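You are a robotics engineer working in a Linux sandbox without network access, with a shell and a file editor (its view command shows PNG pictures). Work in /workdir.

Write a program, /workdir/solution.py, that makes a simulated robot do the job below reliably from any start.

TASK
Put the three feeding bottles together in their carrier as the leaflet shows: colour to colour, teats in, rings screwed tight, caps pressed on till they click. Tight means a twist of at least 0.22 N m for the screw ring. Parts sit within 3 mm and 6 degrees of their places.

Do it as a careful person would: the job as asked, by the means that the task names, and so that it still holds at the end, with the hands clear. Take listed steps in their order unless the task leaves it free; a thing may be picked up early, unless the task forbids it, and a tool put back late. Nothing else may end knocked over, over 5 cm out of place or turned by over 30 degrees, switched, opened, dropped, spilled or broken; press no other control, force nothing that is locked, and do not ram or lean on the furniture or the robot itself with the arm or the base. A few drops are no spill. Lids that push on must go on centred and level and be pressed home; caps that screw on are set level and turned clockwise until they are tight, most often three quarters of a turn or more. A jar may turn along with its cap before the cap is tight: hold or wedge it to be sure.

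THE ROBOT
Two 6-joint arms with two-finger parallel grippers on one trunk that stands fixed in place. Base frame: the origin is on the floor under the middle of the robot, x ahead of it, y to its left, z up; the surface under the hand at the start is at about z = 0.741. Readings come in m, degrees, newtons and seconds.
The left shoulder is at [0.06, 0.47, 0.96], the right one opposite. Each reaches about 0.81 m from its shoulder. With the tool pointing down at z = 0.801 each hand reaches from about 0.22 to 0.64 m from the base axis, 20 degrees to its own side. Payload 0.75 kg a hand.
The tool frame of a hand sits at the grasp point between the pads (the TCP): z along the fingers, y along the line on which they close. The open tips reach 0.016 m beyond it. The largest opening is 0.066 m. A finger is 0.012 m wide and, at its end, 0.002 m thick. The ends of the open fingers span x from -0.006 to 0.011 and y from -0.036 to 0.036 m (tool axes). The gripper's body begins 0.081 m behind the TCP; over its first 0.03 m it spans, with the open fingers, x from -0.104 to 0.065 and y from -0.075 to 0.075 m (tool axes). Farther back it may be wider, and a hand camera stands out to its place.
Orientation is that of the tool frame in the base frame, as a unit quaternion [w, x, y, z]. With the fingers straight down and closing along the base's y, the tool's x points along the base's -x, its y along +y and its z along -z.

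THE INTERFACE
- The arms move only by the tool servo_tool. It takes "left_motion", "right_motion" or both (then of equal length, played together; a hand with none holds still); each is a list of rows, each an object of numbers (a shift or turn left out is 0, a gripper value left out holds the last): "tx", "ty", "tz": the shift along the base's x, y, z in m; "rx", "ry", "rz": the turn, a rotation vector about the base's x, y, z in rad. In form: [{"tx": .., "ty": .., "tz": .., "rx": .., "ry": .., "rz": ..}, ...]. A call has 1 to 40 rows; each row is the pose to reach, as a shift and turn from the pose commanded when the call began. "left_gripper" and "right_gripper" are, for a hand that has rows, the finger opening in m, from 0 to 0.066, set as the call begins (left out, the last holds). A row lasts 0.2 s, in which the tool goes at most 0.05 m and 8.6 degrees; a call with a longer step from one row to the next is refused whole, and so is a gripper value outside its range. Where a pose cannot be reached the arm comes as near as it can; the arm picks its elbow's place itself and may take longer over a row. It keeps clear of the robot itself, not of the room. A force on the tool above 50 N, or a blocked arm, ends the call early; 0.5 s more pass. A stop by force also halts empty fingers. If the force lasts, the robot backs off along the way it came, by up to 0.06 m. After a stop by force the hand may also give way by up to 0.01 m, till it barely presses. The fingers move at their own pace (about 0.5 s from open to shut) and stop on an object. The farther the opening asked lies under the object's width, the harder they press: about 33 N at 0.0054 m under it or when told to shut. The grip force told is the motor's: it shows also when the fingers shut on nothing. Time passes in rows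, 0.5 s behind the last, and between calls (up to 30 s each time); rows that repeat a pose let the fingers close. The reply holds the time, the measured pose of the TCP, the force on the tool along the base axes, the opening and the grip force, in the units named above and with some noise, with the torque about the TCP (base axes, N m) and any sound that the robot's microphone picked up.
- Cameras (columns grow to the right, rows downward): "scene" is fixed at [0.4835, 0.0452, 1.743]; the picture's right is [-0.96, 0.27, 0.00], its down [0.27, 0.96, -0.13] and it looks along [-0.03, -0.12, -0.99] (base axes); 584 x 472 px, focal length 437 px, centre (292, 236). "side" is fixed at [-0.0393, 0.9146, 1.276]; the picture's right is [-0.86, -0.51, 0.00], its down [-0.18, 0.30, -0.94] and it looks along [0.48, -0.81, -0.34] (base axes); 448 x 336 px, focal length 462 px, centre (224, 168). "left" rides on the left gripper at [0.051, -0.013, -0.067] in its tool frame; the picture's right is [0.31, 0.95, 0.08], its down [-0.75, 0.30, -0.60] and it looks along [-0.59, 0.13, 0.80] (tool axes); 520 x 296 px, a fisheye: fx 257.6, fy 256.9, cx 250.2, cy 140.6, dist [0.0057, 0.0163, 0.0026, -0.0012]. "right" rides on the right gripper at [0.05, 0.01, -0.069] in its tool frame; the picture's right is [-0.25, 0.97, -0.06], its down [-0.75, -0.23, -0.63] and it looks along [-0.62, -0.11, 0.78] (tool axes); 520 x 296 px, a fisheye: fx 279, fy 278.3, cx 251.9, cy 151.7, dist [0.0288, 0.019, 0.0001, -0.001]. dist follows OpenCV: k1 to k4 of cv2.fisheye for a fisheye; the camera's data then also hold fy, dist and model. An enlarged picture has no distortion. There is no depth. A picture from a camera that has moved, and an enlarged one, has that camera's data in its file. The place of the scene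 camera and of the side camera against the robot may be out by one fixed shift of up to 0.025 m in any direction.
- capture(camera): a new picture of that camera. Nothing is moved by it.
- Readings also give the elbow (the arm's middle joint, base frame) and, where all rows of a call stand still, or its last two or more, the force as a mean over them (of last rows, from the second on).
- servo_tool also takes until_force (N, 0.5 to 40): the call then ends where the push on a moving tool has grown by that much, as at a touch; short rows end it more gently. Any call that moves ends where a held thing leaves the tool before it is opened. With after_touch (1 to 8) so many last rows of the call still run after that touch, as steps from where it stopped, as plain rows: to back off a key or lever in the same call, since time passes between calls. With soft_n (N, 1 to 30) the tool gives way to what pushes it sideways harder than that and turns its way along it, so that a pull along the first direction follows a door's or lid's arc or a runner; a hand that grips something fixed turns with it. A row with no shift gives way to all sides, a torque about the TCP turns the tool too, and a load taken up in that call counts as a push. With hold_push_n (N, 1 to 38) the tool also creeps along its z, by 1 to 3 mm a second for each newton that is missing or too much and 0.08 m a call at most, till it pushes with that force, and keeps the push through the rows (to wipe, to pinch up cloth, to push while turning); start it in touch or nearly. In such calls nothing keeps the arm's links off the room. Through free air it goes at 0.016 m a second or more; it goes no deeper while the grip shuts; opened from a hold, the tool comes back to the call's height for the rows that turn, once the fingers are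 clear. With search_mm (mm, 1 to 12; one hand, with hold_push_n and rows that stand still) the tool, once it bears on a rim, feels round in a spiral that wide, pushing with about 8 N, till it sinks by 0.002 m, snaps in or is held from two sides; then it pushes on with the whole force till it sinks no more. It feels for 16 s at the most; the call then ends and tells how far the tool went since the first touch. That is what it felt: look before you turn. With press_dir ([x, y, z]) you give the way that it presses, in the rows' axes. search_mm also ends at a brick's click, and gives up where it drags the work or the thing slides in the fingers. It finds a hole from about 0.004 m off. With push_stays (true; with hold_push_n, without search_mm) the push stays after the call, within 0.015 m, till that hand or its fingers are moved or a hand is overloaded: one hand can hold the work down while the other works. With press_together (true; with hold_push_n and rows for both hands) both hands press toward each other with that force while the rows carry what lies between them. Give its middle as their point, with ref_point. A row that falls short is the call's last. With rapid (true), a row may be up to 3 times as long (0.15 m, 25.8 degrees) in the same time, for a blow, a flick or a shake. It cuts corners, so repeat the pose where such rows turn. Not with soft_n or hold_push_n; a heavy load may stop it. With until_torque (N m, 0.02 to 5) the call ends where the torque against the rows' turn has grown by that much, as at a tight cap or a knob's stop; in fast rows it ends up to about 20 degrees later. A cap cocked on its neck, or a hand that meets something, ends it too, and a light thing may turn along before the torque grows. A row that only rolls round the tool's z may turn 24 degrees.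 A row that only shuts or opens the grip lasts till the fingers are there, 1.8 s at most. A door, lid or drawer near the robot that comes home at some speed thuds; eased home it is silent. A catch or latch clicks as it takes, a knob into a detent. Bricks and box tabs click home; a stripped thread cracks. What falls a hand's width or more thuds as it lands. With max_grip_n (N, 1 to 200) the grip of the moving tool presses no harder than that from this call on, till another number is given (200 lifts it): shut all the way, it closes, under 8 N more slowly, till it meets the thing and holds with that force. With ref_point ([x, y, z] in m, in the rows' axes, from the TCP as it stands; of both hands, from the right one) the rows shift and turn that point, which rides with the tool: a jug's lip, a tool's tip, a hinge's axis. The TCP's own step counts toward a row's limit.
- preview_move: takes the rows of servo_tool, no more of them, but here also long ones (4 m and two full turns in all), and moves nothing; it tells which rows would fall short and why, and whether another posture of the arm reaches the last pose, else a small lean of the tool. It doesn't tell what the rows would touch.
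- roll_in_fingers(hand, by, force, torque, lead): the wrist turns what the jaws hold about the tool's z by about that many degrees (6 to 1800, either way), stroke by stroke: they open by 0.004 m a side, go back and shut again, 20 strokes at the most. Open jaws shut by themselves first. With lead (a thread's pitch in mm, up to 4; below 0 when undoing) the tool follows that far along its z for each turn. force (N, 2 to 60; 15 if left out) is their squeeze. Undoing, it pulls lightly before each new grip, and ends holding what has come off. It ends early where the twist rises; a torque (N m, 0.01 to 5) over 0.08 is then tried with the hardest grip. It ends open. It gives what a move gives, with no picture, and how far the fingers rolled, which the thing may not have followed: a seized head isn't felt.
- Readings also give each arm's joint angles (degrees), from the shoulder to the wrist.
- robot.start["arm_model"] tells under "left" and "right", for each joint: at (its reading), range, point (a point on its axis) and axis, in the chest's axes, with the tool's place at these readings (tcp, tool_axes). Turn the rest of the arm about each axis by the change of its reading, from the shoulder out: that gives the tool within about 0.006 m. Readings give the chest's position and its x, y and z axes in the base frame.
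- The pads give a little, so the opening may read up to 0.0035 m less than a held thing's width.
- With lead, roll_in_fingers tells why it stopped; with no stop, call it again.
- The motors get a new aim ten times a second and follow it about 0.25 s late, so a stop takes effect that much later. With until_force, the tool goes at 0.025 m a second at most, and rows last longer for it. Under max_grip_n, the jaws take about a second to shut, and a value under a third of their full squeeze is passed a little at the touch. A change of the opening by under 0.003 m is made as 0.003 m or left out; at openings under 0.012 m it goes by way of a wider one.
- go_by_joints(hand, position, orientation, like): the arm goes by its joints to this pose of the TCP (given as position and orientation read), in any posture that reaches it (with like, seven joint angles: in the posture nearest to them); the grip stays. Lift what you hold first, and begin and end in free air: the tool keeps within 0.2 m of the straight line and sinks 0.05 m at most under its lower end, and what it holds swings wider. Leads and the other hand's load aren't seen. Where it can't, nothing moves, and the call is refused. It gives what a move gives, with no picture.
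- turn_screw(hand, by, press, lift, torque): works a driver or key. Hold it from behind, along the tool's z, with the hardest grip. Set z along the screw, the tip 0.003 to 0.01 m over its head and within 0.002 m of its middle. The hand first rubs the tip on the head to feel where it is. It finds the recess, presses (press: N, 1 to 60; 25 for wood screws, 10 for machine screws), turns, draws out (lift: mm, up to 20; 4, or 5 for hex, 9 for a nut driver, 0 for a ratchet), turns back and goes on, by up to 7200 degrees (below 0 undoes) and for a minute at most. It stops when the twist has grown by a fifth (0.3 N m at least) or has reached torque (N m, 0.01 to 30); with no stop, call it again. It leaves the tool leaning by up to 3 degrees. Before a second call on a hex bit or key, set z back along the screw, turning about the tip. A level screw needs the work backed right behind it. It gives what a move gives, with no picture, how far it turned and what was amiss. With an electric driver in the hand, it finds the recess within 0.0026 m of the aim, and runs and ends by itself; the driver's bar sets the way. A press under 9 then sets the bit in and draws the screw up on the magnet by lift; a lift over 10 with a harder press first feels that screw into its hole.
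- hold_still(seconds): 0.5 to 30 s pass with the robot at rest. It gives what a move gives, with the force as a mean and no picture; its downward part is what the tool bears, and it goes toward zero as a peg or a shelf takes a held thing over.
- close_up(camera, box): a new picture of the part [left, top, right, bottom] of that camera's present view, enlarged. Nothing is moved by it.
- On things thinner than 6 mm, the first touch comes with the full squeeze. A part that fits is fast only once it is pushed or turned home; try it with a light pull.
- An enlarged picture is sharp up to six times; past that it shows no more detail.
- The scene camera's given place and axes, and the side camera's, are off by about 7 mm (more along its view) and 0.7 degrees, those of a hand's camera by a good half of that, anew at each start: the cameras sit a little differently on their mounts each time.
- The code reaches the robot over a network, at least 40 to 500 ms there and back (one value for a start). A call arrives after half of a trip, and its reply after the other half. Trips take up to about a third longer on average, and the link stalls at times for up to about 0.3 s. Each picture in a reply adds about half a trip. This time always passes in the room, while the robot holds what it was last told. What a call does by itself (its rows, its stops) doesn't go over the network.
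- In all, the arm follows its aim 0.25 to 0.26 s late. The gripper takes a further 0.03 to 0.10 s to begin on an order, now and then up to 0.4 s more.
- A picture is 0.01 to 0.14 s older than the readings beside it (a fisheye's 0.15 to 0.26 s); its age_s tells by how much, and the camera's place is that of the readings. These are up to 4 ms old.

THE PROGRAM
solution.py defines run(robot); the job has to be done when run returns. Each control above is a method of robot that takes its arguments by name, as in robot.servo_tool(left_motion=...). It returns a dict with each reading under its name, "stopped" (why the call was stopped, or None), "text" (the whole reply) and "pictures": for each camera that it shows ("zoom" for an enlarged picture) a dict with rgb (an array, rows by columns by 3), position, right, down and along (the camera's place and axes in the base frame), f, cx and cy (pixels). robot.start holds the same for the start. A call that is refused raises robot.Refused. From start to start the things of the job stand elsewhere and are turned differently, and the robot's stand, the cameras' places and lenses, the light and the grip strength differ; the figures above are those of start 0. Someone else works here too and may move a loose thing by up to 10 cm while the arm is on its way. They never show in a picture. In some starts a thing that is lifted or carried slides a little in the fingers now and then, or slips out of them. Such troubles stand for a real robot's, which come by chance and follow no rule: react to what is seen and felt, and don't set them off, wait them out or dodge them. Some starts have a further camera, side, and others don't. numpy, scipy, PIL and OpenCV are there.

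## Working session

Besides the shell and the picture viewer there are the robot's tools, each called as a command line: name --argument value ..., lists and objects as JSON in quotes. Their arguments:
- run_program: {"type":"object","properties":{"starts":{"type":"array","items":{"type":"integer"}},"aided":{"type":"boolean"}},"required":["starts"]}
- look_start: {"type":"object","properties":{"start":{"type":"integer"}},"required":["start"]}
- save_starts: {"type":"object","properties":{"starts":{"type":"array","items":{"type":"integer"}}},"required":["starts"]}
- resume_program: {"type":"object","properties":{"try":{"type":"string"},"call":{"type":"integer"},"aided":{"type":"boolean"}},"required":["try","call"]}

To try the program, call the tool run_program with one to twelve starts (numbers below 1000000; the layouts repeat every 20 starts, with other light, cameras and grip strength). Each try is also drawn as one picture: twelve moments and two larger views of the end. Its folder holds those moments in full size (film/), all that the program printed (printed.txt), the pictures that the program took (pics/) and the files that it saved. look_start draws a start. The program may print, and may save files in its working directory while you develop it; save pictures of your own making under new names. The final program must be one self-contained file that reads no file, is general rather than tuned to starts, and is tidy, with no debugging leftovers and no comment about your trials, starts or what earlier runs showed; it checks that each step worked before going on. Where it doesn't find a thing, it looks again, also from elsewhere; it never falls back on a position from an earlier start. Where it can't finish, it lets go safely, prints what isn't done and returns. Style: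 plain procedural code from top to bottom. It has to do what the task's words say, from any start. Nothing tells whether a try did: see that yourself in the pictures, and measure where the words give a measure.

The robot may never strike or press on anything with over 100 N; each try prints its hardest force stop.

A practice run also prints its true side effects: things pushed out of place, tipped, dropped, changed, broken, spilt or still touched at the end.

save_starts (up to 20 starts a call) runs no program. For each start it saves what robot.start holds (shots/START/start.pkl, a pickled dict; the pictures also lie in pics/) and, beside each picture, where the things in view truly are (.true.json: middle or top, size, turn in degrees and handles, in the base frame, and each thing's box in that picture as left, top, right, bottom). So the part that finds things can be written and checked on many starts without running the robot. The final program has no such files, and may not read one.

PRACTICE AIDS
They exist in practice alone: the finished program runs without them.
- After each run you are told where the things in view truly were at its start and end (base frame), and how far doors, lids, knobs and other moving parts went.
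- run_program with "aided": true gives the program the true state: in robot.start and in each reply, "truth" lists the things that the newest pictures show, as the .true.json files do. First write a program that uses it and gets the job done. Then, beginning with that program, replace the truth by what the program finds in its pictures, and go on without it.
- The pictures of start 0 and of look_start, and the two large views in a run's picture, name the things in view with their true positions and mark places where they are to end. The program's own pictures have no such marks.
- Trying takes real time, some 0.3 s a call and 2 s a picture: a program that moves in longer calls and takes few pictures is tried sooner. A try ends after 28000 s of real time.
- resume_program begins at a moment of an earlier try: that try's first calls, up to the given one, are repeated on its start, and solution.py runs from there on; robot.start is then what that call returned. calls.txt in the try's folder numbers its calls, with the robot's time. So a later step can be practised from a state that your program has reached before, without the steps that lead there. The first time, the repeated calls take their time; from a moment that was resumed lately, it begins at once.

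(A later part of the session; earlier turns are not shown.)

```bash
cd /workdir && cat src/p2_shapes.py src/p3_fit.py
```

```text
# ---------------------------------------------------------------- shapes

COLOURS = ("pink", "blue", "green")
LIGHT = X
TINTS = {"pink": np.array([0, 1.0, -0.09]), "blue": np.array([0, -0.14, -0.99]),
         "green": np.array([0, -0.74, 0.67]), "yellow": np.array([0, 0.14, 0.99]), "white": np.zeros(3)}
POCKET_PITCH = 78.1


def loop(height, half, corner=None, stretch=0.0):
    """Points round a level circle, or round a square (stretched along x) with round corners; given in mm."""
    corner = half if corner is None else corner
    outward = turn(Z, np.arange(3.75, 360, 7.5) * DEG)[:, :3, 0]
    return (np.sign(outward) * [half - corner + stretch, half - corner, 0] + corner * outward + height * Z) * MM


def make_shape(profile, contrast, marks=(), stretch=0.0, cut_off=False):
    """A body from its loops, bottom to top. A contrast tells how much lighter and how much more of its own
    colour the inside of an edge is; a mark is a further loop that shows, with its contrast and any other tint."""
    here = np.array([loop(*row, stretch=stretch) for row in profile])
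    there = np.roll(here, -1, 1)
    walls = np.cross(there[1:] - here[:-1], here[1:] - there[:-1])
    lid = np.broadcast_to(Z, here[:1].shape)
    faces = np.concatenate([-lid, walls, walls[-1:] if cut_off else lid])
    starts, ends, lefts, rights = (np.concatenate(pair).reshape(-1, 3) for pair in (
        (here, here[:-1]), (there, here[1:]), (faces[1:], np.roll(walls, 1, 1)), (faces[:-1], walls)))
    heights, halves, corners = np.array([(row[0], row[1], row[-1]) for row in profile]).T * MM
    dense = np.vstack([*np.linspace(starts, ends, 30), *(mark[0] for mark in marks)])
    skin = dense[np.unique(np.round(dense / (6 * MM)), axis=0, return_index=True)[1]]
    return Record(heights=heights, halves=halves, corners=corners, stretch=stretch * MM, height=heights[-1],
                  radius=norm(starts[:, :2], axis=1).max(), angular=(corners < halves).any(),
                  skin=skin, starts=starts, ends=ends, lefts=lefts, rights=rights, contrast=contrast, marks=marks)


SHAPES = {
    "carrier": make_shape(
        [(0, 42.3, 14.6), (34.7, 42.3, 14.6), (36, 41, 13.3)], (0.5, 0), stretch=77.4,
        marks=[(loop(36, half, 0.565 * half) + (place - 1) * POCKET_PITCH * MM * X, (0, 0), sign * TINTS[colour])
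               for place, colour in enumerate(COLOURS) for half, sign in ((33.8, 1.8), (28.7, -1.8))]),
    "bottle": make_shape(
        [(0, 23.4, 12.5), (3, 26, 14), (70.6, 26, 14), (76, 24.7, 15), (81, 21.9, 19), (84, 20), (97, 20)], (0.5, 0.5),
        marks=[(loop(97, 20), (1, 0), 0), (loop(97, 16.9), (-1, 0), 0),
               (loop(30, 26, 14), (0, 1.5), 0), (loop(40, 26, 14), (0, -1.5), 0)]),
    "teat": make_shape(
        [(0, 14.2), (6.6, 15.2), (6.7, 19.9), (8.6, 19.9), (8.7, 15.9), (13, 15.9), (19, 14.3), (24, 10.6), (27, 5.7),
         (34, 5.7), (37, 6), (40.5, 4.5), (42, 2)], (0.5, 0.8)),
    "ring": make_shape(
        [(0, 25.6), (14, 25.6), (15, 24.4), (15.1, 21.8), (20, 21.8), (21, 20.5)], (0.1, 1),
        marks=[(loop(21, 16.2), (-1, 0), 0)]),
    "cap": make_shape(
        [(0, 24.7), (19, 24.4), (24, 23), (30.5, 20.4), (35, 14.1), (37.3, 7), (38, 2)], (0.5, 0.5)),
    "finger": make_shape([(0, 1, 0.2), (97, 17.6, 0.2)], (-1, 0), stretch=2),
    "fingertip": make_shape([(0, 1, 0.05), (35, 7, 0.05)], (-1, 0), stretch=2, cut_off=True),
}


def make_thing(kind, colour, pose, pocket=None):
    """A part belongs in or over the pocket of some colour, and is aboard once it has been let go there."""
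    return Record(identity=object(), kind=kind, colour=colour, shape=SHAPES[kind], pose=pose,
                  pocket=pocket, home=None, aboard=False, turned=0.0, done=False)


def point_of(job, thing, height):
    """The point of a thing's axis at this height of its shape."""
    return thing.pose[:3, 3] + job.size * height * thing.pose[:3, 2]


def middle_of(job, thing):
    return point_of(job, thing, thing.shape.height / 2)


def distance_to_thing(job, thing, points):
    """About how far points are outside a thing; below zero inside it."""
    shape = thing.shape
    x, y, z = np.moveaxis(apply(inv(thing.pose), points), -1, 0) / job.size
    corner = np.interp(z, shape.heights, shape.corners)
    flat = np.interp(z, shape.heights, shape.halves) - corner
    sideways = np.hypot(np.maximum(abs(x) - flat - shape.stretch, 0), np.maximum(abs(y) - flat, 0)) - corner
    return job.size * np.maximum(sideways, np.maximum(-z, z - shape.height))


def fingers(job, tool, gap, kind="finger"):
    """A hand's two fingers as things; their poses skew the shape into a finger's wedge."""
    wedges = [[[1.615, 0, -0.076, 3.4 * MM], [0, -1, 0.2685 * side, (gap / 2 + MM) * side],
               [0, 0, -1, 15.6 * MM], [0, 0, 0, 1]] for side in (1, -1)]
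    return [make_thing(kind, "white", tool @ wedge / [job.size, job.size, job.size, 1]) for wedge in wedges]


# ---------------------------------------------------------------- pictures

def make_view(job, picture, arm=None):
    rgb = picture["rgb"].astype(np.float32) / 255
    view = Record(
        rgb=rgb, lab=cv2.cvtColor(rgb, cv2.COLOR_RGB2Lab), extent=np.array(rgb.shape[1::-1]),
        focus=np.array([picture["f"], picture.get("fy", picture["f"])]),
        centre=np.array([picture["cx"], picture["cy"]]) - 0.5, bend=picture.get("dist"),
        told=told_camera_pose(picture), arm=arm, slack=np.zeros(6), sightings=[])
    if arm:
        view.joints, view.gap = joints_now(job, arm), gap_now(job, arm)
    view.pose = camera_pose(job, view)
    return view


def camera_in_tool(arm):
    return twist(arm.errors[9:]) @ arm.mount


def camera_pose(job, view):
    if view.arm:
        return true_pose(view.arm, view.joints) @ camera_in_tool(view.arm) @ twist(view.slack)
    return shift(ROUGH_BASE + job.scene_errors[:3] + view.told[:3, 3]) @ turn(job.scene_errors[3:]) \
        @ shift(-view.told[:3, 3]) @ view.told


def hand_view(job, arm):
    arm.last_view = make_view(job, job.robot.capture(camera=arm.side)["pictures"][arm.side], arm)
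    return arm.last_view


def pixels(view, points, pose=np.eye(4)):
    """Where points, moved by the pose or by each of several poses, lie in the picture."""
    local = apply(inv(view.pose) @ pose, points)
    if view.bend is None:
        gain = 1 / local[..., 2]
    else:
        aside = np.hypot(local[..., 0], local[..., 1]) + 1e-12
        angle = np.arctan2(aside, local[..., 2])
        gain = angle * np.polyval([*view.bend[::-1], 1], np.minimum(angle ** 2, 2.5)) / aside
    return view.centre + view.focus * gain[..., None] * local[..., :2]


def in_picture(view, spots):
    return ((spots > 3) & (spots < view.extent - 4)).all(-1)


def sample(image, spots):
    """An image's values at rows of pixel positions."""
    return cv2.remap(image, spots.astype(np.float32), None, cv2.INTER_LINEAR, borderMode=cv2.BORDER_REPLICATE)


def unblocked(job, points, rays, things):
    """Which of the rays from the points pass all the things."""
    free = np.ones(len(points), bool)
    for thing in things:
        reach = job.size * np.hypot(thing.shape.radius, thing.shape.height / 2) + 2 * MM
        towards = middle_of(job, thing) - points
        along = dot(towards, rays)
        near = free & (along + reach > 2 * MM) & (dot(towards, towards) - along ** 2 < reach ** 2)
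        if near.any():
            way = np.geomspace(np.maximum(along[near] - reach, 1.5 * MM), along[near] + reach, 24)
            distances = distance_to_thing(job, thing, points[near] + way[..., None] * rays[near])
            free[near] = distances.min(0) > (1 * MM if thing.kind == "finger" else -0.7 * MM)
    return free


def outline(job, view, thing, things, count=100):
    """Evenly spread points of the edges that a thing shows, with the direction to their inside in the picture."""
    shape = thing.shape
    towards = (inv(thing.pose) @ view.pose)[:3, 3] / job.size - shape.starts
    left, right = (towards * shape.lefts).sum(1) > 0, (towards * shape.rights).sum(1) > 0
    pieces = [(shape.starts[left > right], shape.ends[left > right], shape.contrast, 0),
              (shape.ends[right > left], shape.starts[right > left], shape.contrast, 0)]
    pieces += [(points, np.roll(points, -1, 0), contrast, tint) for points, contrast, tint in shape.marks]
    starts, ends, contrasts = np.concatenate([
        np.broadcast_arrays(first, second, light * LIGHT + own * TINTS[thing.colour] + tint)
        for first, second, (light, own), tint in pieces], 1)
    spans = pixels(view, job.size * ends, thing.pose) - pixels(view, job.size * starts, thing.pose)
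    lengths = norm(spans, axis=1) + 1e-9
    places = np.interp((np.arange(count) + 0.5) / count, np.r_[0, np.cumsum(lengths)] / lengths.sum(),
                       np.arange(len(lengths) + 1))
    edge = places.astype(int)
    points = starts[edge] + (places - edge)[:, None] * (ends - starts)[edge]
    marked = edge >= (left != right).sum()
    placed = apply(thing.pose, job.size * points)
    rays = (view.pose[:3, 3] - placed) / norm(view.pose[:3, 3] - placed, axis=1, keepdims=True)
    distinct = marked | unblocked(job, placed, -rays, [thing])
    seen = distinct & in_picture(view, pixels(view, placed))
    seen[seen] = unblocked(job, placed[seen], rays[seen], things)
    inward = spans[:, ::-1] * [1, -1] / lengths[:, None]
    return Record(thing=thing, points=points[seen], inward=inward[edge[seen]], contrasts=contrasts[edge[seen]],
                  marked=marked[seen], share=seen.sum() / max(distinct.sum(), 1), spacing=lengths.sum() / count)


# ---------------------------------------------------------------- fitting shapes to pictures

def edge_strength(steps, contrasts):
    """How much colour steps across an edge look like the contrast expected there."""
    return np.maximum(dot(steps, contrasts.astype(np.float32)) + 0.55 * np.sqrt(dot(steps, steps)), 0)


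def slopes_of(view, width):
    """The picture's colour steps to the right and downward, blurred to this width."""
    blurred = cv2.GaussianBlur(view.lab, (0, 0), width)
    return [cv2.Sobel(blurred, -1, *order, scale=0.3 * width) for order in ((1, 0), (0, 1))]


def likeness(job, view, line, poses, slopes):
    """For each pose, the sum over an outline's points of how clear an edge (0 to 1) runs along there."""
    spots = pixels(view, job.size * line.points, poses)
    rightward, downward = (sample(slope, spots) for slope in slopes)
    right, down = line.inward.T[..., None].astype(np.float32)
    across, along = rightward * right + downward * down, rightward * down - downward * right
    strength = edge_strength(across, line.contrasts)
    clarity = strength / (strength + 12) * dot(across, across) / (dot(across, across) + 4 * dot(along, along) + 1e-6)
    return np.where(in_picture(view, spots), clarity, 0.2).sum(-1)


def find_edges(job, view, line, reach):
    """Notes the picture's edge next to each point of an outline, how clear it is, and how many points lie on one."""
    spots = pixels(view, job.size * line.points, line.thing.pose)
    offsets = np.arange(-reach - 1.5, reach + 1.6, 0.5)
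    across = spots[:, None] + offsets[:, None] * line.inward[:, None]
    along = line.inward[:, None, ::-1] * [1, -1]
    colours = np.array([sample(view.lab, across + aside * along) for aside in (-1.5, 0, 1.5)])
    steps = (colours[:, :, 4:] + colours[:, :, 3:-1] - colours[:, :, 1:-3] - colours[:, :, :-4]).mean(0) / 3
    strength = edge_strength(steps, line.contrasts[:, None])
    before, here, after, offsets = strength[:, :-2], strength[:, 1:-1], strength[:, 2:], offsets[3:-3]
    askew = norm(colours[2] - colours[0], axis=-1)[:, 3:-3] / 3 / (norm(steps, axis=-1)[:, 1:-1] + 1e-6)
    peaks = np.where((here > before) & (here >= after), here, 0)
    aligned = 1 / (1 + (np.minimum(askew, 9) / 0.4) ** 4)
    exact = offsets + (peaks > 0) * (before - after) / np.minimum(before + after - 2 * here, -1e-6) / 4
    best = np.arange(len(spots)), (peaks * aligned * np.exp(-(offsets / (0.7 * reach)) ** 2)).argmax(1)
    line.found = spots + exact[best][:, None] * line.inward
    line.clarity = aligned[best] * peaks[best] ** 2 / (peaks[best] ** 2 + 6)
    hits = line.clarity * np.exp(-(exact[best] / (2.5 * edge_doubt(view, line))) ** 2)
    line.support = np.prod([hits[part].mean() ** part.mean() for part in (line.marked, ~line.marked) if part.any()])


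def edge_doubt(view, line):
    """By how many pixels a true edge may lie off the shape's outline."""
    return 0.45 + 0.25 * MM * view.focus[0] / norm(line.thing.pose[:3, 3] - view.pose[:3, 3])


def edge_flow(job, view, line, frame):
    """How far an outline's points move inward in the picture for each shift and turn of the thing in a frame."""
    nudged = frame @ twist(1e-5 * np.eye(7, 6)) @ inv(frame) @ line.thing.pose
    spots = pixels(view, job.size * line.points, nudged)
    return ((spots[:6] - spots[6]) * line.inward).sum(-1).T / 1e-5


def edge_misses(job, view, line, leeway):
    """How far inward the found edges lie from an outline, and what weight each deserves."""
    misses = ((line.found - pixels(view, job.size * line.points, line.thing.pose)) * line.inward).sum(1)
    doubt = edge_doubt(view, line)
    weights = line.clarity / (1 + (misses / (leeway * doubt)) ** 2) ** 2
    return misses, weights * min(line.spacing, 5) / 25 / doubt ** 2


def outlines(job, view, things, count):
    hiding = things + [other for other in job.things if other not in things]
    if view.arm and things[0].kind != "fingertip":
        hiding += fingers(job, view.pose @ inv(camera_in_tool(view.arm)), view.gap)
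    lines = [outline(job, view, thing, hiding, count * (1 + len(thing.shape.marks) // 3)) for thing in things]
    return [line for line in lines if line.share > 0.12]


def fit(job, view, things, frame, spread):
    """Moves the things together onto their edges in the picture and returns their outlines there.
    The spread's columns are the likely shifts and turns in the frame."""
    starts = [inv(frame) @ thing.pose for thing in things]

    def put(amount):
        for thing, start in zip(things, starts):
            thing.pose = frame @ twist(spread @ amount) @ start

    lines = outlines(job, view, things, max(16, 48 // len(things)))
    if not lines:
        return []
    flow = np.vstack([edge_flow(job, view, line, frame) for line in lines]) @ spread
    stiffness = flow.T @ flow / len(flow)
    span, best = 1.5 * np.sqrt(np.trace(stiffness)), np.zeros((1, 6))
    while span > 2:
        scatter = np.linalg.cholesky(inv(np.eye(6) / 1.5 + stiffness / span ** 2))
        count = int(np.clip(40 * span, 200, 2000))
        tries = np.vstack([best, job.chance.choice(best, count) + job.chance.normal(size=(count, 6)) @ scatter.T])
        slopes = slopes_of(view, np.clip(span / 5, 1.2, 6))
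        motions = frame @ twist(tries @ spread.T) @ inv(frame)
        scores = sum(likeness(job, view, line, motions @ line.thing.pose, slopes) for line in lines)
        best = tries[np.argsort(0.002 * (tries ** 2).sum(1) - scores / len(flow))[:8]]
        span = min(span / 2, 12)
    amount = best[0]
    put(amount)
    for reach in (5, 3):
        lines = outlines(job, view, things, 80)
        for line in lines:
            find_edges(job, view, line, reach)
            line.flow = edge_flow(job, view, line, frame @ twist(spread @ amount)) @ spread
        for leeway in (1.5 * reach, reach, 0.7 * reach):
            matrix, pull = np.eye(6), -amount
            for line in lines:
                misses, weights = edge_misses(job, view, line, leeway)
                matrix += line.flow.T * weights @ line.flow
                pull += line.flow.T * weights @ misses
            amount = amount + np.linalg.solve(matrix, pull)
            put(amount)
    for line in lines:
        find_edges(job, view, line, 3)
    return lines


def support_of(lines):
    """The share of the outlines' points that lie on edges of the picture."""
    return sum(line.support * len(line.points) for line in lines) / max(sum(len(line.points) for line in lines), 15)


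def refit(job, view, things, frame, doubts):
    """Fits things together, given the doubts of their pose (mm and degrees, in the frame); returns their support."""
    before = things[0].pose  #D
    lines = fit(job, view, things, frame, np.diag(doubts * np.repeat([MM, DEG], 3)))
    note_fit(job, view, things, lines, frame, before)  #D
    return support_of(lines)
```

```bash
cd /workdir && cat src/p6_plan.py
```

```text
# ---------------------------------------------------------------- room to move

HAND_BOXES = np.array([[[-104, -75, -112], [66, 75, -81]], [[-135, -75, -260], [66, 75, -112]]]) * MM
CAMERA_RADIUS = 17 * MM
TRAY_RIM = 11 * MM
LEAFLET_SLOPE = 1.45
ELBOW_ROOM = 20 * MM


def leaflet_points(job):
    """Points of the leaflet, which slopes up and away from its foot."""
    cells, eye, origin = CELLS[::3, ::3][job.table.leaflet[::3, ::3]], job.overview.pose[:3, 3], job.carrier.home[:3, 3]
    if len(cells) < 20:
        return np.zeros((0, 3))
    distances = norm(cells - origin, axis=1)
    foot = cells[distances < distances.min() + 0.03].mean(0)
    away = (foot - origin) / norm(foot - origin)
    behind = (cells - origin) @ away - distances.min() + 0.01
    along = LEAFLET_SLOPE * behind / (eye[2] - LEAFLET_SLOPE * (eye - cells) @ away)
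    points = cells + along[:, None] * (eye - cells)
    return points[(behind > 0) & (norm(points - foot, axis=1) < 0.42)]


def furniture_points(job):
    rims = CELLS[job.table.trays & ~smoothed(job.table.trays, cv2.MORPH_ERODE, 2 * CELL)]
    return np.vstack([rims, leaflet_points(job)])


def skin_points(job, things):
    return np.vstack([np.zeros((0, 3)), *(apply(thing.pose, job.size * thing.shape.skin) for thing in things)])


def crowding(job, arm, tools, gap, touching=None):
    """For each tool pose, how badly the hand and what it holds lack room: 0 with room enough, 1 in touch.
    The fingers and what they hold may touch the things named, and then also the table."""
    others = [thing for thing in job.things if thing is not arm.held and thing not in (touching or [])]
    points = np.vstack([job.furniture, skin_points(job, others)])
    middle = tools[:, :3, 3].mean(0)
    near = norm(points - middle, axis=1) < norm(tools[:, :3, 3] - middle, axis=1).max() + 0.24
    points = apply(inv(tools), np.vstack([points[near], middle - Z])).astype(np.float32)
    everything = np.concatenate([points, apply(inv(tools), skin_points(job, touching or []))], 1)
    camera = camera_in_tool(arm)[:3, 3]
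    rooms = [norm(everything - camera, axis=-1).min(1) - CAMERA_RADIUS,
             apply(tools, camera[None])[:, 0, 2] - CAMERA_RADIUS - TRAY_FLOOR]
    for low, high in HAND_BOXES:
        rooms += [np.maximum(low - everything, everything - high).max(-1).min(1),
                  apply(tools, np.array(list(product(*zip(low, high)))))[..., 2].min(1) - TRAY_FLOOR]
    carried = [make_thing(arm.held.kind, "white", arm.hold)] if arm.held else []
    for thing in fingers(job, np.eye(4), gap) + carried:
        rooms.append(distance_to_thing(job, thing, points).min(1))
        lowest = apply(tools, skin_points(job, [thing]))[..., 2].min(1)
        rooms.append(lowest - TRAY_RIM if touching is None else lowest + ELBOW_ROOM)
    return (np.maximum(1 - np.array(rooms) / ELBOW_ROOM, 0) ** 3).sum(0)


def within_reach(arm, pose):
    """The pose, drawn in toward the shoulder as far as it takes to reach it."""
    inward = -turn(Z, bearing(pose[:3, 3] - arm.shoulder))[:3, 0]
    poses = shift(np.outer(np.arange(0, 0.3, 4 * MM), inward)) @ pose
    return poses[np.argmax(strain(arm, poses) < 0.9)]


def best_of(job, arm, tools, costs, gap, touching=None, count=60):
    """The most promising tool poses, best first, with their costs raised by their strain and their lack of room."""
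    rolls = joints_for(arm, tools)[:, 5]
    costs = costs + strain(arm, tools) + 0.03 * abs(rolls - joints_now(job, arm)[5]) + (abs(rolls) > 160 * DEG)
    chosen = np.argsort(costs)[:count]
    costs = costs[chosen] + 4 * crowding(job, arm, tools[chosen], gap, touching)
    return tools[chosen[np.argsort(costs)]], np.sort(costs)


def travel(job, arm, goal, gap=None):
    """Takes the hand to the goal, over whatever stands in the way."""
    ends = tool_now(job, arm), goal
    best = Record(cost=np.inf)
    for height in np.arange(min(end[2, 3] for end in ends), 0.34, 0.03):
        route = [within_reach(arm, raised(end, height - end[2, 3])) for end in ends if height > end[2, 3]] + [goal]
        path = path_through(arm, [ends[0], *route], 0.02)
        lengths = norm(np.diff(np.vstack([ends[0][:3, 3], path[:, :3, 3]]), axis=0), axis=1) + 3 * MM
        lack = lengths @ crowding(job, arm, path, max(gap or 0, gap_now(job, arm)))
        if 20 * lack + lengths.sum() < best.cost:
            best = Record(cost=20 * lack + lengths.sum(), route=route, lack=lack)
        if lengths.sum() >= best.cost:
            break
    if best.lack > 0.004: print('      travel lack %.3f' % best.lack)  #D
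    go(job, arm, best.route, 0.03 if arm.held else 0.04, gap=gap)


def viewpoint(job, arm, anchor, thing, gap):
    """A pose a little back from the anchor, with room enough, from which the hand's camera sees most of a thing."""
    offsets = np.column_stack(grid([-0.03, 0, 0.025, 0.05, 0.08], [0, -0.04, 0.04], [-0.03, -0.055, -0.085]))
    tools, costs = best_of(job, arm, anchor @ shift(offsets), 4 * norm(offsets * [1.5, 1.5, 1], axis=1), gap)
    lens = Record(**vars(arm.last_view))
    lens.gap = gap
    held = arm.held and arm.held.pose
    for index, tool in enumerate(tools[:20]):
        lens.pose = tool @ camera_in_tool(arm)
        if arm.held:
            arm.held.pose = tool @ arm.hold
        costs[index] -= 2 * sum(min(line.share, 0.85) for line in outlines(job, lens, [thing], 30))
    if arm.held:
        arm.held.pose = held
    return tools[costs.argmin()]


# ---------------------------------------------------------------- where to grip and where to work

POCKET_FLOOR = 8 * MM
SEAT_HEIGHTS = {"teat": 90.3 * MM, "ring": 93.5 * MM, "cap": 102 * MM}
TIGHT_RING = 87 * MM
ALL_ROUND = turn(Z, np.arange(0, 360, 15) * DEG)
QUARTERS = ALL_ROUND[::6]
TILTS = np.array([0, 8, 16, 23, 29, 35, 42, 52, 62, -16, -29, -45, -60]) * DEG
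CARRIER_WALLS = np.vstack([shift(np.column_stack(grid([-113, -39, 39, 113], 0, 22)) * MM) @ QUARTERS[1],
                           shift(np.column_stack(grid([-78, 0, 78], [-35.5, 35.5], 22)) * MM)])
GRIPS = {
    "carrier": Record(sites=np.vstack(CARRIER_WALLS @ QUARTERS[::2, None]), spins=QUARTERS[:1],
                      opening=0.045, force=200, least=0.006, most=0.030),
    "bottle": Record(sites=raised(ALL_ROUND, 90 * MM), spins=QUARTERS, opening=0.060, force=200, least=0.028, most=0.045),
    "teat": Record(sites=raised(ALL_ROUND, 33 * MM), spins=ALL_ROUND, opening=0.035, force=12, least=0.003, most=0.016),
    "ring": Record(sites=raised(ALL_ROUND, 9.5 * MM), spins=ALL_ROUND, opening=0.066, force=200, least=0.040, most=0.056),
    "cap": Record(sites=raised(ALL_ROUND, 12 * MM), spins=ALL_ROUND, opening=0.066, force=15, least=0.036, most=0.055),
}


def part_of(job, kind, pocket):
    return next(part for part in job.parts if (part.kind, part.pocket) == (kind, pocket))


def scaled(job, poses):
    return shift((job.size - 1) * poses[..., :3, 3]) @ poses


def seat_of(job, part):
    """The pose in which a part is to be let go."""
    if part.kind == "bottle":
        place = (COLOURS.index(part.pocket) - 1) * POCKET_PITCH * MM * X + POCKET_FLOOR * Z
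        return job.carrier.pose @ shift(job.size * place)
    return part_of(job, "bottle", part.pocket).pose @ shift(job.size * SEAT_HEIGHTS[part.kind] * Z)


def gripping(sites, tilts):
    """The tool poses that grip at sites, closing along their y, tilted about it from straight down their z."""
    return sites @ turn(Y, np.pi - tilts) @ shift(-PAD)


def reach_cost(arm, points, tilts):
    """How awkward it is for an arm to get to points with the best of these outward tilts."""
    sites = shift(points) @ turn(Z, bearing(points - arm.shoulder))
    return np.min([strain(arm, gripping(sites, tilt)) + tilt ** 2 for tilt in tilts], axis=0)


def nearest_arm(job, thing):
    return min(job.arms, key=lambda arm: norm((thing.pose[:3, 3] - arm.shoulder)[:2]))


def plan_grasp(job, thing, target, arms):
    """The arm and the tool pose that take a thing most easily and can also set it down at the target."""
    grip = GRIPS[thing.kind]
    sites, tilts = grid(range(len(grip.sites)), TILTS)
    holds = gripping(scaled(job, grip.sites)[sites], tilts)
    plans = []
    for arm in arms:
        placings = raised(target, 0.04) @ grip.spins[:, None] @ holds
        rolls = joints_for(arm, placings)[..., 5] - joints_for(arm, thing.pose @ holds)[:, 5]
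        later = (strain(arm, placings) + 9 * (abs(rolls) > np.pi)).min(0)
        lifted = strain(arm, raised(thing.pose, 0.06) @ holds)
        costs = tilts ** 2 + 8 * norm(grip.sites[sites, :2, 3], axis=1) + np.minimum(later, 9) + np.minimum(lifted, 2) / 2
        tools, costs = best_of(job, arm, thing.pose @ holds, costs, grip.opening, [thing, *stack_under(job, thing)])
        plans.append(Record(arm=arm, tool=tools[0], cost=costs[0]))
    plan = min(plans, key=lambda plan: plan.cost)
    print('   grasp', plan.arm.side, 'cost %.2f tilt %.0f strain %.2f crowd %.2f' % (plan.cost, 180 - lean(plan.tool) / DEG, strain(plan.arm, plan.tool), crowding(job, plan.arm, plan.tool[None], grip.opening, [thing])[0]), (joints_for(plan.arm, plan.tool) / DEG).round())  #D
    if plan.cost > 9:
        raise Setback(f"no hand can get at the {thing.colour} {thing.kind}")
    return plan.arm, plan.tool


def stack_under(job, part):
    """The other parts that are aboard in the same pocket."""
    return [other for other in job.things if other.aboard and other.pocket == part.pocket and other is not part]


def work_cost(job, poses):
    """For each pose of the carrier, how awkward the work that is left would be there."""
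    tops = apply(poses, job.size * (np.outer([-1, 0, 1], POCKET_PITCH * MM * X) + 0.16 * Z))
    bringers = [arm for arm in job.arms if any(nearest_arm(job, part) is arm for part in job.parts if not part.aboard)]
    costs = [reach_cost(arm, tops, TILTS[:4]) for arm in bringers]
    costs.append(np.min([reach_cost(arm, tops, [0]) for arm in job.arms if arm.mounted], axis=0))
    return np.max(costs, axis=(0, 2))


def slide_way(job):
    """The poses through which the carrier slides, past the trays, to a bare spot where the work is easy."""
    carrier = job.carrier
    under = distance_to_thing(job, carrier, CELLS + 0.01 * Z) < 0.03
    free = smoothed((job.table.bare | under) & ~job.table.trays, cv2.MORPH_ERODE, 0.03)
    depths = CELL * cv2.distanceTransform((~free).astype(np.uint8), cv2.DIST_L2, 3)
    offsets = CELLS[::3, ::3][free[::3, ::3]] - carrier.pose[:3, 3]
    places, angles = grid(np.flatnonzero(norm(offsets, axis=1) < 0.45), np.arange(-90, 91, 15) * DEG)
    costs = (work_cost(job, shift(offsets[places]) @ carrier.pose @ turn(Z, angles))
             + 0.5 * norm(offsets[places], axis=1) + 0.1 * abs(angles))
    chosen = np.argsort(costs)[:800]
    shares = np.linspace(0, 1, 13)[1:, None]
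    ways = shift(shares[..., None] * offsets[places[chosen]]) @ carrier.pose @ turn(Z, shares ** 2 * angles[chosen])
    intrusions = at_cells(depths, apply(ways, job.size * carrier.shape.skin[::4])).max(-1)
    best = np.argmin(costs[chosen] + 10 * intrusions.max(0) + 40 * intrusions[-1])
    print('   slide', offsets[places[chosen[best]]][:2] * 1000, round(angles[chosen[best]] / DEG), 'work %.2f' % work_cost(job, ways[-1:, best])[0], 'overlap', (intrusions[:, best] * 1000).round())  #D
    return ways[:, best]
```

```bash
cd /workdir && cat src/p8_hands.py src/p9_job.py
```

```text
# ---------------------------------------------------------------- picking and placing

CREEP = 7 * MM
# Heights over its place from which a thing is lowered, and at which it is about to touch.
ENTRIES = {"bottle": (50, 35), "teat": (28, 13), "ring": (52, 16), "cap": (44, 13)}


def name_of(thing):
    return f"{thing.pocket} {thing.kind}" if thing.pocket else thing.kind


def settle(job, arm, goal):
    """Creeps to the goal, and corrects what the joints' friction leaves of a sideways miss."""
    for _ in range(3):
        go(job, arm, [goal], CREEP)
        note_move(job, arm, goal)  #D
        miss = (tool_now(job, arm) - goal)[:3, 3]
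        if miss[2] > 7 * MM:
            raise Setback(f"the {arm.side} hand stopped {miss[2] / MM:.0f} mm short on its way down")
        if norm(miss[:2]) < 0.9 * MM:
            break


def close_on(job, arm, thing):
    grip = GRIPS[thing.kind]
    set_gap(job, arm, 0, grip.force)
    print('      gap %.1f force %.0f' % (gap_now(job, arm) * 1000, job.reading[arm.side + '_grip_force']))  #D
    if not grip.least < gap_now(job, arm) < grip.most:
        raise Setback(f"the fingers shut to {gap_now(job, arm) / MM:.0f} mm at the {name_of(thing)}")


def take_hold(job, thing, target):
    """Grips a thing in such a way that it can be brought to the target; returns the arm that holds it."""
    arm, tool = plan_grasp(job, thing, target, [arm for arm in job.arms if arm.mounted])
    opening = GRIPS[thing.kind].opening
    make_way_for(job, arm)
    travel(job, arm, viewpoint(job, arm, tool @ shift(-0.025 * Z), thing, opening), opening)
    hold = inv(tool) @ thing.pose
    if refit(job, hand_view(job, arm), [thing], shift(middle_of(job, thing)),
             [3, 3, 0, 0, 0, 5 * thing.shape.angular]) < FAIR_SUPPORT:
        raise Setback(f"the {name_of(thing)} isn't where it was")
    tool = thing.pose @ inv(hold)
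    go(job, arm, [tool @ shift(-0.045 * Z), tool @ shift(-0.022 * Z)], 2 * CREEP)
    settle(job, arm, tool)
    close_on(job, arm, thing)
    arm.held, arm.hold = thing, inv(tool_now(job, arm)) @ thing.pose
    arm.hold[1, 3] = hold[1, 3]
    return arm


def pick_up(job, part):
    arm = take_hold(job, part, seat_of(job, part))
    rise = ENTRIES[part.kind][0] * MM if part.aboard else 0.03
    part.home, part.aboard = part.home if part.aboard else part.pose, False
    go(job, arm, [raised(tool_now(job, arm), rise)], 2 * CREEP)
    return arm


def release(job, arm):
    opening, arm.held = GRIPS[arm.held.kind].opening, None
    set_gap(job, arm, opening)
    go(job, arm, [tool_now(job, arm) @ shift(-0.04 * Z)], 2 * CREEP)


def look_at_hold(job, arm):
    """Sees how the held thing sits in the fingers; returns the view."""
    view, tool, thing = hand_view(job, arm), tool_now(job, arm), arm.held
    if gap_now(job, arm) < GRIPS[thing.kind].least:
        raise Setback(f"the {name_of(thing)} has left the fingers")
    if refit(job, view, [thing], tool @ shift(PAD), [1.5, 1, 2, 3, 5, 3]) < 0.7 * FAIR_SUPPORT:
        raise Setback(f"the {name_of(thing)} doesn't sit in the fingers as it should")
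    arm.hold = inv(tool) @ thing.pose
    return view


def look_at_seat(job, view, part):
    """Fits the carrier, and then what stands under the part in its pocket."""
    if align_carrier(job, view) < FAIR_SUPPORT:
        raise Setback("the carrier isn't where it was")
    if part.kind != "bottle":
        stack = [other for other in cargo(job) if other.pocket == part.pocket]
        refit(job, view, stack, stack[0].pose, [1, 1, 0, 0.3, 0.3, 0])


def placing_pose(job, arm, target, touching):
    """The easiest tool pose that has the held thing at the target."""
    grip = GRIPS[arm.held.kind]
    tools = target @ grip.spins @ inv(arm.hold)
    tools, costs = best_of(job, arm, tools, np.minimum(strain(arm, raised(tools, 0.05)), 2), grip.opening, touching)
    print('   place cost %.2f' % costs[0], (joints_for(arm, tools[0]) / DEG).round())  #D
    if costs[0] > 9:
        raise Setback(f"the {name_of(arm.held)} can't be set down as it is held")
    return tools[0]


def lower_and_release(job, arm, tool):
    """Lowers the held thing the last of the way; lets go only if it has come down that far."""
    thing = arm.held
    settle(job, arm, raised(tool, (ENTRIES[thing.kind][1] - 4) * MM))
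    for height in (*np.arange(ENTRIES[thing.kind][1] - 18, 0, -18), -2):
        go(job, arm, [raised(tool, height * MM)], CREEP / 2)
        note_move(job, arm, raised(tool, height * MM))  #D
        short = (tool_now(job, arm) - tool)[2, 3] / MM - max(height, 0)
        if short > 5:
            raise Setback(f"the {name_of(thing)} stopped {short:.0f} mm short on its way down")
    release(job, arm)


def set_down(job, arm, target):
    """Sets the held thing down on the table or a tray."""
    look_at_hold(job, arm)
    tool = placing_pose(job, arm, target, [])
    travel(job, arm, raised(tool, ENTRIES[arm.held.kind][0] * MM))
    thing = arm.held
    lower_and_release(job, arm, tool)
    thing.pose = shift([*thing.pose[:2, 3], target[2, 3]]) @ turn(Z, bearing(thing.pose[:3, 0]))


def put_on(job, arm, part):
    """Sets the held part into its pocket or on its bottle, guided by a look from afar and one from close by."""
    make_way_for(job, arm)
    entry, near = np.array(ENTRIES[part.kind]) * MM
    look_at_hold(job, arm)
    under = [job.carrier, *stack_under(job, part)]
    tool = placing_pose(job, arm, seat_of(job, part), under)
    spin = inv(seat_of(job, part)) @ tool @ arm.hold
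    travel(job, arm, viewpoint(job, arm, raised(tool, entry - 0.02), under[-1], gap_now(job, arm)))
    look_at_seat(job, look_at_hold(job, arm), part)
    tool = seat_of(job, part) @ spin @ inv(arm.hold)
    go(job, arm, [raised(tool, entry)], 2 * CREEP)
    go(job, arm, [raised(tool, near)], CREEP)
    look_at_seat(job, look_at_hold(job, arm), part)
    lower_and_release(job, arm, seat_of(job, part) @ spin @ inv(arm.hold))
    part.aboard, part.pose = True, seat_of(job, part)


def sits_right(job, arm, part):
    """Looks whether a part that is aboard sits centred, level and far enough down."""
    make_way_for(job, arm)
    tool = tool_now(job, arm)
    top = point_of(job, part, part.shape.height)
    if norm(tool[:3, 3] - top) > 0.08:
        tool = upright_over(arm, top, 0)
    travel(job, arm, viewpoint(job, arm, shift(top - tool[:3, 3]) @ tool @ shift(-PAD), part, 0.066), 0.066)
    view = hand_view(job, arm)
    look_at_seat(job, view, part)
    if refit(job, view, [part], shift(middle_of(job, part)), [2, 2, 2, 4, 4, 2]) < FAIR_SUPPORT:
        part.aboard = False
        raise Setback(f"the {name_of(part)} isn't on its place")
    miss = inv(seat_of(job, part)) @ part.pose
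    print('      miss', (miss[:3, 3] * 1000).round(1), 'lean %.1f' % (lean(miss) / DEG))  #D
    return norm(miss[:2, 3]) < 3 * MM and miss[2, 3] < 3 * MM and lean(miss) < 6 * DEG


def bring_carrier_near(job):
    """Slides the carrier, if need be, to where the hands can work on all three pockets. It is too heavy to lift."""
    carrier = job.carrier
    if work_cost(job, carrier.pose[None])[0] < 0.7 or cargo(job):
        return
    for arm in job.arms:
        if arm.held:
            set_down(job, arm, arm.held.home)
    way = slide_way(job)
    arm = take_hold(job, carrier, way[-1])
    for stretch in np.split(way, 3):
        go(job, arm, stretch @ inv(arm.hold), 2 * CREEP)
        note_move(job, arm, stretch[-1] @ inv(arm.hold), true_of(job, carrier))  #D
    relax(job, arm)
    carrier.pose = shift(carrier.pose[:3, 3] * [1, 1, 0]) @ turn(Z, bearing(carrier.pose[:3, 0]))
    release(job, arm)
    travel(job, arm, viewpoint(job, arm, tool_now(job, arm), carrier, gap_now(job, arm)))
    if refit(job, hand_view(job, arm), [carrier], carrier.pose, [6, 6, 0, 0, 0, 6]) < SURE_SUPPORT:
        raise Setback("the carrier hasn't followed the hand")
    if work_cost(job, carrier.pose[None])[0] > 0.7:
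        raise Setback("the carrier is still hard to reach")


def holder_of(job, thing):
    return next((arm for arm in job.arms if arm.held is thing), None)


# ---------------------------------------------------------------- screwing and pressing

ROLL_LIMIT = 166 * DEG
THREAD_PITCH = 3 * MM
LEAST_TURN = 300 * DEG
SNUG_TORQUE = 0.1
TIGHT_TORQUE = 0.36


def upright_over(arm, point, roll):
    """The tool straight down, with its fingertips round a point and its last joint at this roll."""
    tool = shift(point + PAD[2] * Z) @ turn(Y, np.pi)
    return tool @ turn(Z, roll - joints_for(arm, tool)[5])


def upright_arm(job, part):
    """The arm that comes straight down on a part most easily; one that is there already is preferred."""
    top = point_of(job, part, 0.06)
    return min((arm for arm in job.arms if arm.mounted),
               key=lambda arm: reach_cost(arm, top, [0]) + 0.5 * norm(tool_now(job, arm)[:3, 3] - top))


def bear_down(job, arm, axis, push, by=0.0, pace=0.04, **options):
    """Pushes down along a vertical axis, turning clockwise by an angle; False if that was stopped."""
    roll = joints_now(job, arm)[5]
    by = min(by, ROLL_LIMIT - roll)
    height = tool_now(job, arm)[2, 3] - PAD[2] - THREAD_PITCH * by / (360 * DEG)
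    whole = move(job, arm, [upright_over(arm, np.r_[axis[:2], height], roll + by)], pace, push, **options)
    note_move(job, arm, upright_over(arm, np.r_[axis[:2], height], joints_now(job, arm)[5]), 'push %d roll %.0f' % (push, joints_now(job, arm)[5] / DEG))  #D
    return whole


def twist_now(job, arm):
    return job.reading[arm.side + "_torque"][2]


def tighten(job, arm, axis):
    """Turns the gripped ring slowly, bearing down so that the carrier stays; tells whether it came tight."""
    for push in (16, 16, 20, 24, 24):
        bear_down(job, arm, axis, push)
        bear_down(job, arm, axis, push, 25 * DEG, 4 * MM, until_torque=max(TIGHT_TORQUE - twist_now(job, arm), 0.05))
        if twist_now(job, arm) > TIGHT_TORQUE:
            return True
        if joints_now(job, arm)[5] > ROLL_LIMIT - 4 * DEG:
            break
    return False


def screw_tight(job, ring):
    """Screws a ring down, stroke by stroke, until the twist shows that it is tight."""
    arm = upright_arm(job, ring)
    make_way_for(job, arm)
    travel(job, arm, upright_over(arm, point_of(job, ring, 0.055), -ROLL_LIMIT), 0.066)
    snug = tight = False
    for _ in range(5):
        look_at_seat(job, hand_view(job, arm), ring)
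        axis = point_of(job, ring, 8 * MM)
        settle(job, arm, upright_over(arm, axis, -ROLL_LIMIT))
        close_on(job, arm, ring)
        if not snug:
            bear_down(job, arm, axis, 5)
            snug = not all(bear_down(job, arm, axis, 5, ROLL_LIMIT, until_torque=SNUG_TORQUE) for _ in range(2))
        tight = snug and tighten(job, arm, axis)
        stroke = joints_now(job, arm)[5] + ROLL_LIMIT
        ring.turned += stroke
        ring.pose = raised(seat_of(job, ring), -THREAD_PITCH * min(ring.turned / (360 * DEG), 2.2))
        bear_down(job, arm, axis, 0)
        set_gap(job, arm, 0.066)
        print('      turned %.0f' % (ring.turned / DEG), true_of(job, ring))  #D
        if tight:
            break
        go(job, arm, [upright_over(arm, axis + 6 * MM * Z, -ROLL_LIMIT)])
    go(job, arm, [raised(tool_now(job, arm), 0.045)], 2 * CREEP)
    if not tight or ring.turned < LEAST_TURN or not sits_right(job, arm, ring):
        raise Setback(f"the {name_of(ring)} isn't screwed home after {ring.turned / DEG:.0f} degrees")
    ring.pose = raised(seat_of(job, ring), job.size * (TIGHT_RING - SEAT_HEIGHTS["ring"]))


def press_home(job, cap):
    """Presses on a cap's top with the fingertips, harder and harder, until it clicks."""
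    arm = upright_arm(job, cap)
    make_way_for(job, arm)
    roll = joints_now(job, arm)[5]
    travel(job, arm, upright_over(arm, point_of(job, cap, cap.shape.height + 0.025), roll), 0.066)
    look_at_seat(job, hand_view(job, arm), cap)
    axis = point_of(job, cap, cap.shape.height) - PAD[0] * tool_now(job, arm)[:3, 0]
    set_gap(job, arm, 0.013)
    settle(job, arm, upright_over(arm, axis + 9 * MM * Z, roll))
    go(job, arm, [upright_over(arm, axis, roll)], CREEP / 2)
    for push in range(6, 42, 5):
        bear_down(job, arm, axis, push)
        if clicked(job):
            break
    bear_down(job, arm, axis, 0)
    go(job, arm, [raised(tool_now(job, arm), 0.02)], 2 * CREEP)
    if not clicked(job) or not sits_right(job, arm, cap):
        raise Setback(f"the {name_of(cap)} hasn't clicked home")


def clicked(job):
    return "snap" in job.sounds or "click" in job.sounds


# ---------------------------------------------------------------- the job

MOST_SETBACKS = 16


def make_job(robot):
    job = Record(robot=robot, reading=robot.start, chance=np.random.default_rng(0), sounds="",
                 arms=[make_arm(robot.start, side) for side in ("left", "right")],
                 errors=np.zeros(36), size=1.0, views=[], calibrated=False, things=[], furniture=np.zeros((0, 3)),
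                 carrier=make_thing("carrier", "white", None),
                 parts=[make_thing(kind, PLAIN.get(kind, colour), None, colour)
                        for kind, colour in product(("bottle", "teat", "ring", "cap"), COLOURS)])
    job.arms[0].errors, job.arms[1].errors, job.scene_errors = np.split(job.errors, [15, 30])
    return job


def fit_part(job, part):
    """Puts one part on its place and makes it fast."""
    if part not in job.things:
        raise Setback(f"the {name_of(part)} is nowhere to be seen")
    if not (part.aboard and sits_right(job, upright_arm(job, part), part)):
        arm = holder_of(job, part) or pick_up(job, part)
        put_on(job, arm, part)
        if not sits_right(job, arm, part):
            raise Setback(f"the {name_of(part)} sits askew")
    part.pose = seat_of(job, part)
    if part.kind == "ring":
        screw_tight(job, part)
    if part.kind == "cap":
        press_home(job, part)
    part.done, job.sounds = True, ""


def work(job):
    """Finds the things and does what is left to do, in the leaflet's order."""
    survey(job)
    if not job.calibrated:
        calibrate(job)
    for part in job.parts:
        if not part.done:
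            note_step(job, name_of(part))  #D
            bring_carrier_near(job)
            fit_part(job, part)


def back_off(job):
    """Takes the hands out of touch; a hand keeps a thing only if its fingers still show that it is there."""
    for arm in job.arms:
        if arm.held and gap_now(job, arm) < GRIPS[arm.held.kind].least:
            job.things.remove(arm.held)
            arm.held = None
        if arm.held is job.carrier:
            arm.held = None
        tool = tool_now(job, arm)
        if tool[2, 3] < 0.2:
            relax(job, arm)
            if not arm.held:
                set_gap(job, arm, min(gap_now(job, arm) + 0.02, 0.066))
            move(job, arm, [within_reach(arm, raised(tool, 0.04))], 2 * CREEP)


def let_go(job):
    """Puts down what the hands still hold, and takes them clear."""
    for arm in job.arms:
        try:
            if arm.held:
                set_down(job, arm, arm.held.home)
            park(job, arm)
        except (Setback, job.robot.Refused) as setback:
            print(f"While clearing the {arm.side} hand: {setback}")


def run(robot):
    job = make_job(robot)
    job = resume(job)  #D
    for _ in range(MOST_SETBACKS):
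        try:
            work(job)
            break
        except (Setback, robot.Refused) as setback:
            print(f"Setback: {setback}")
            if note_setback(job): break  #D
            back_off(job)
    let_go(job)
    undone = [name_of(part) for part in job.parts if not part.done]
    print("Not done: " + ", ".join(undone) if undone else "All three bottles are put together.")
```

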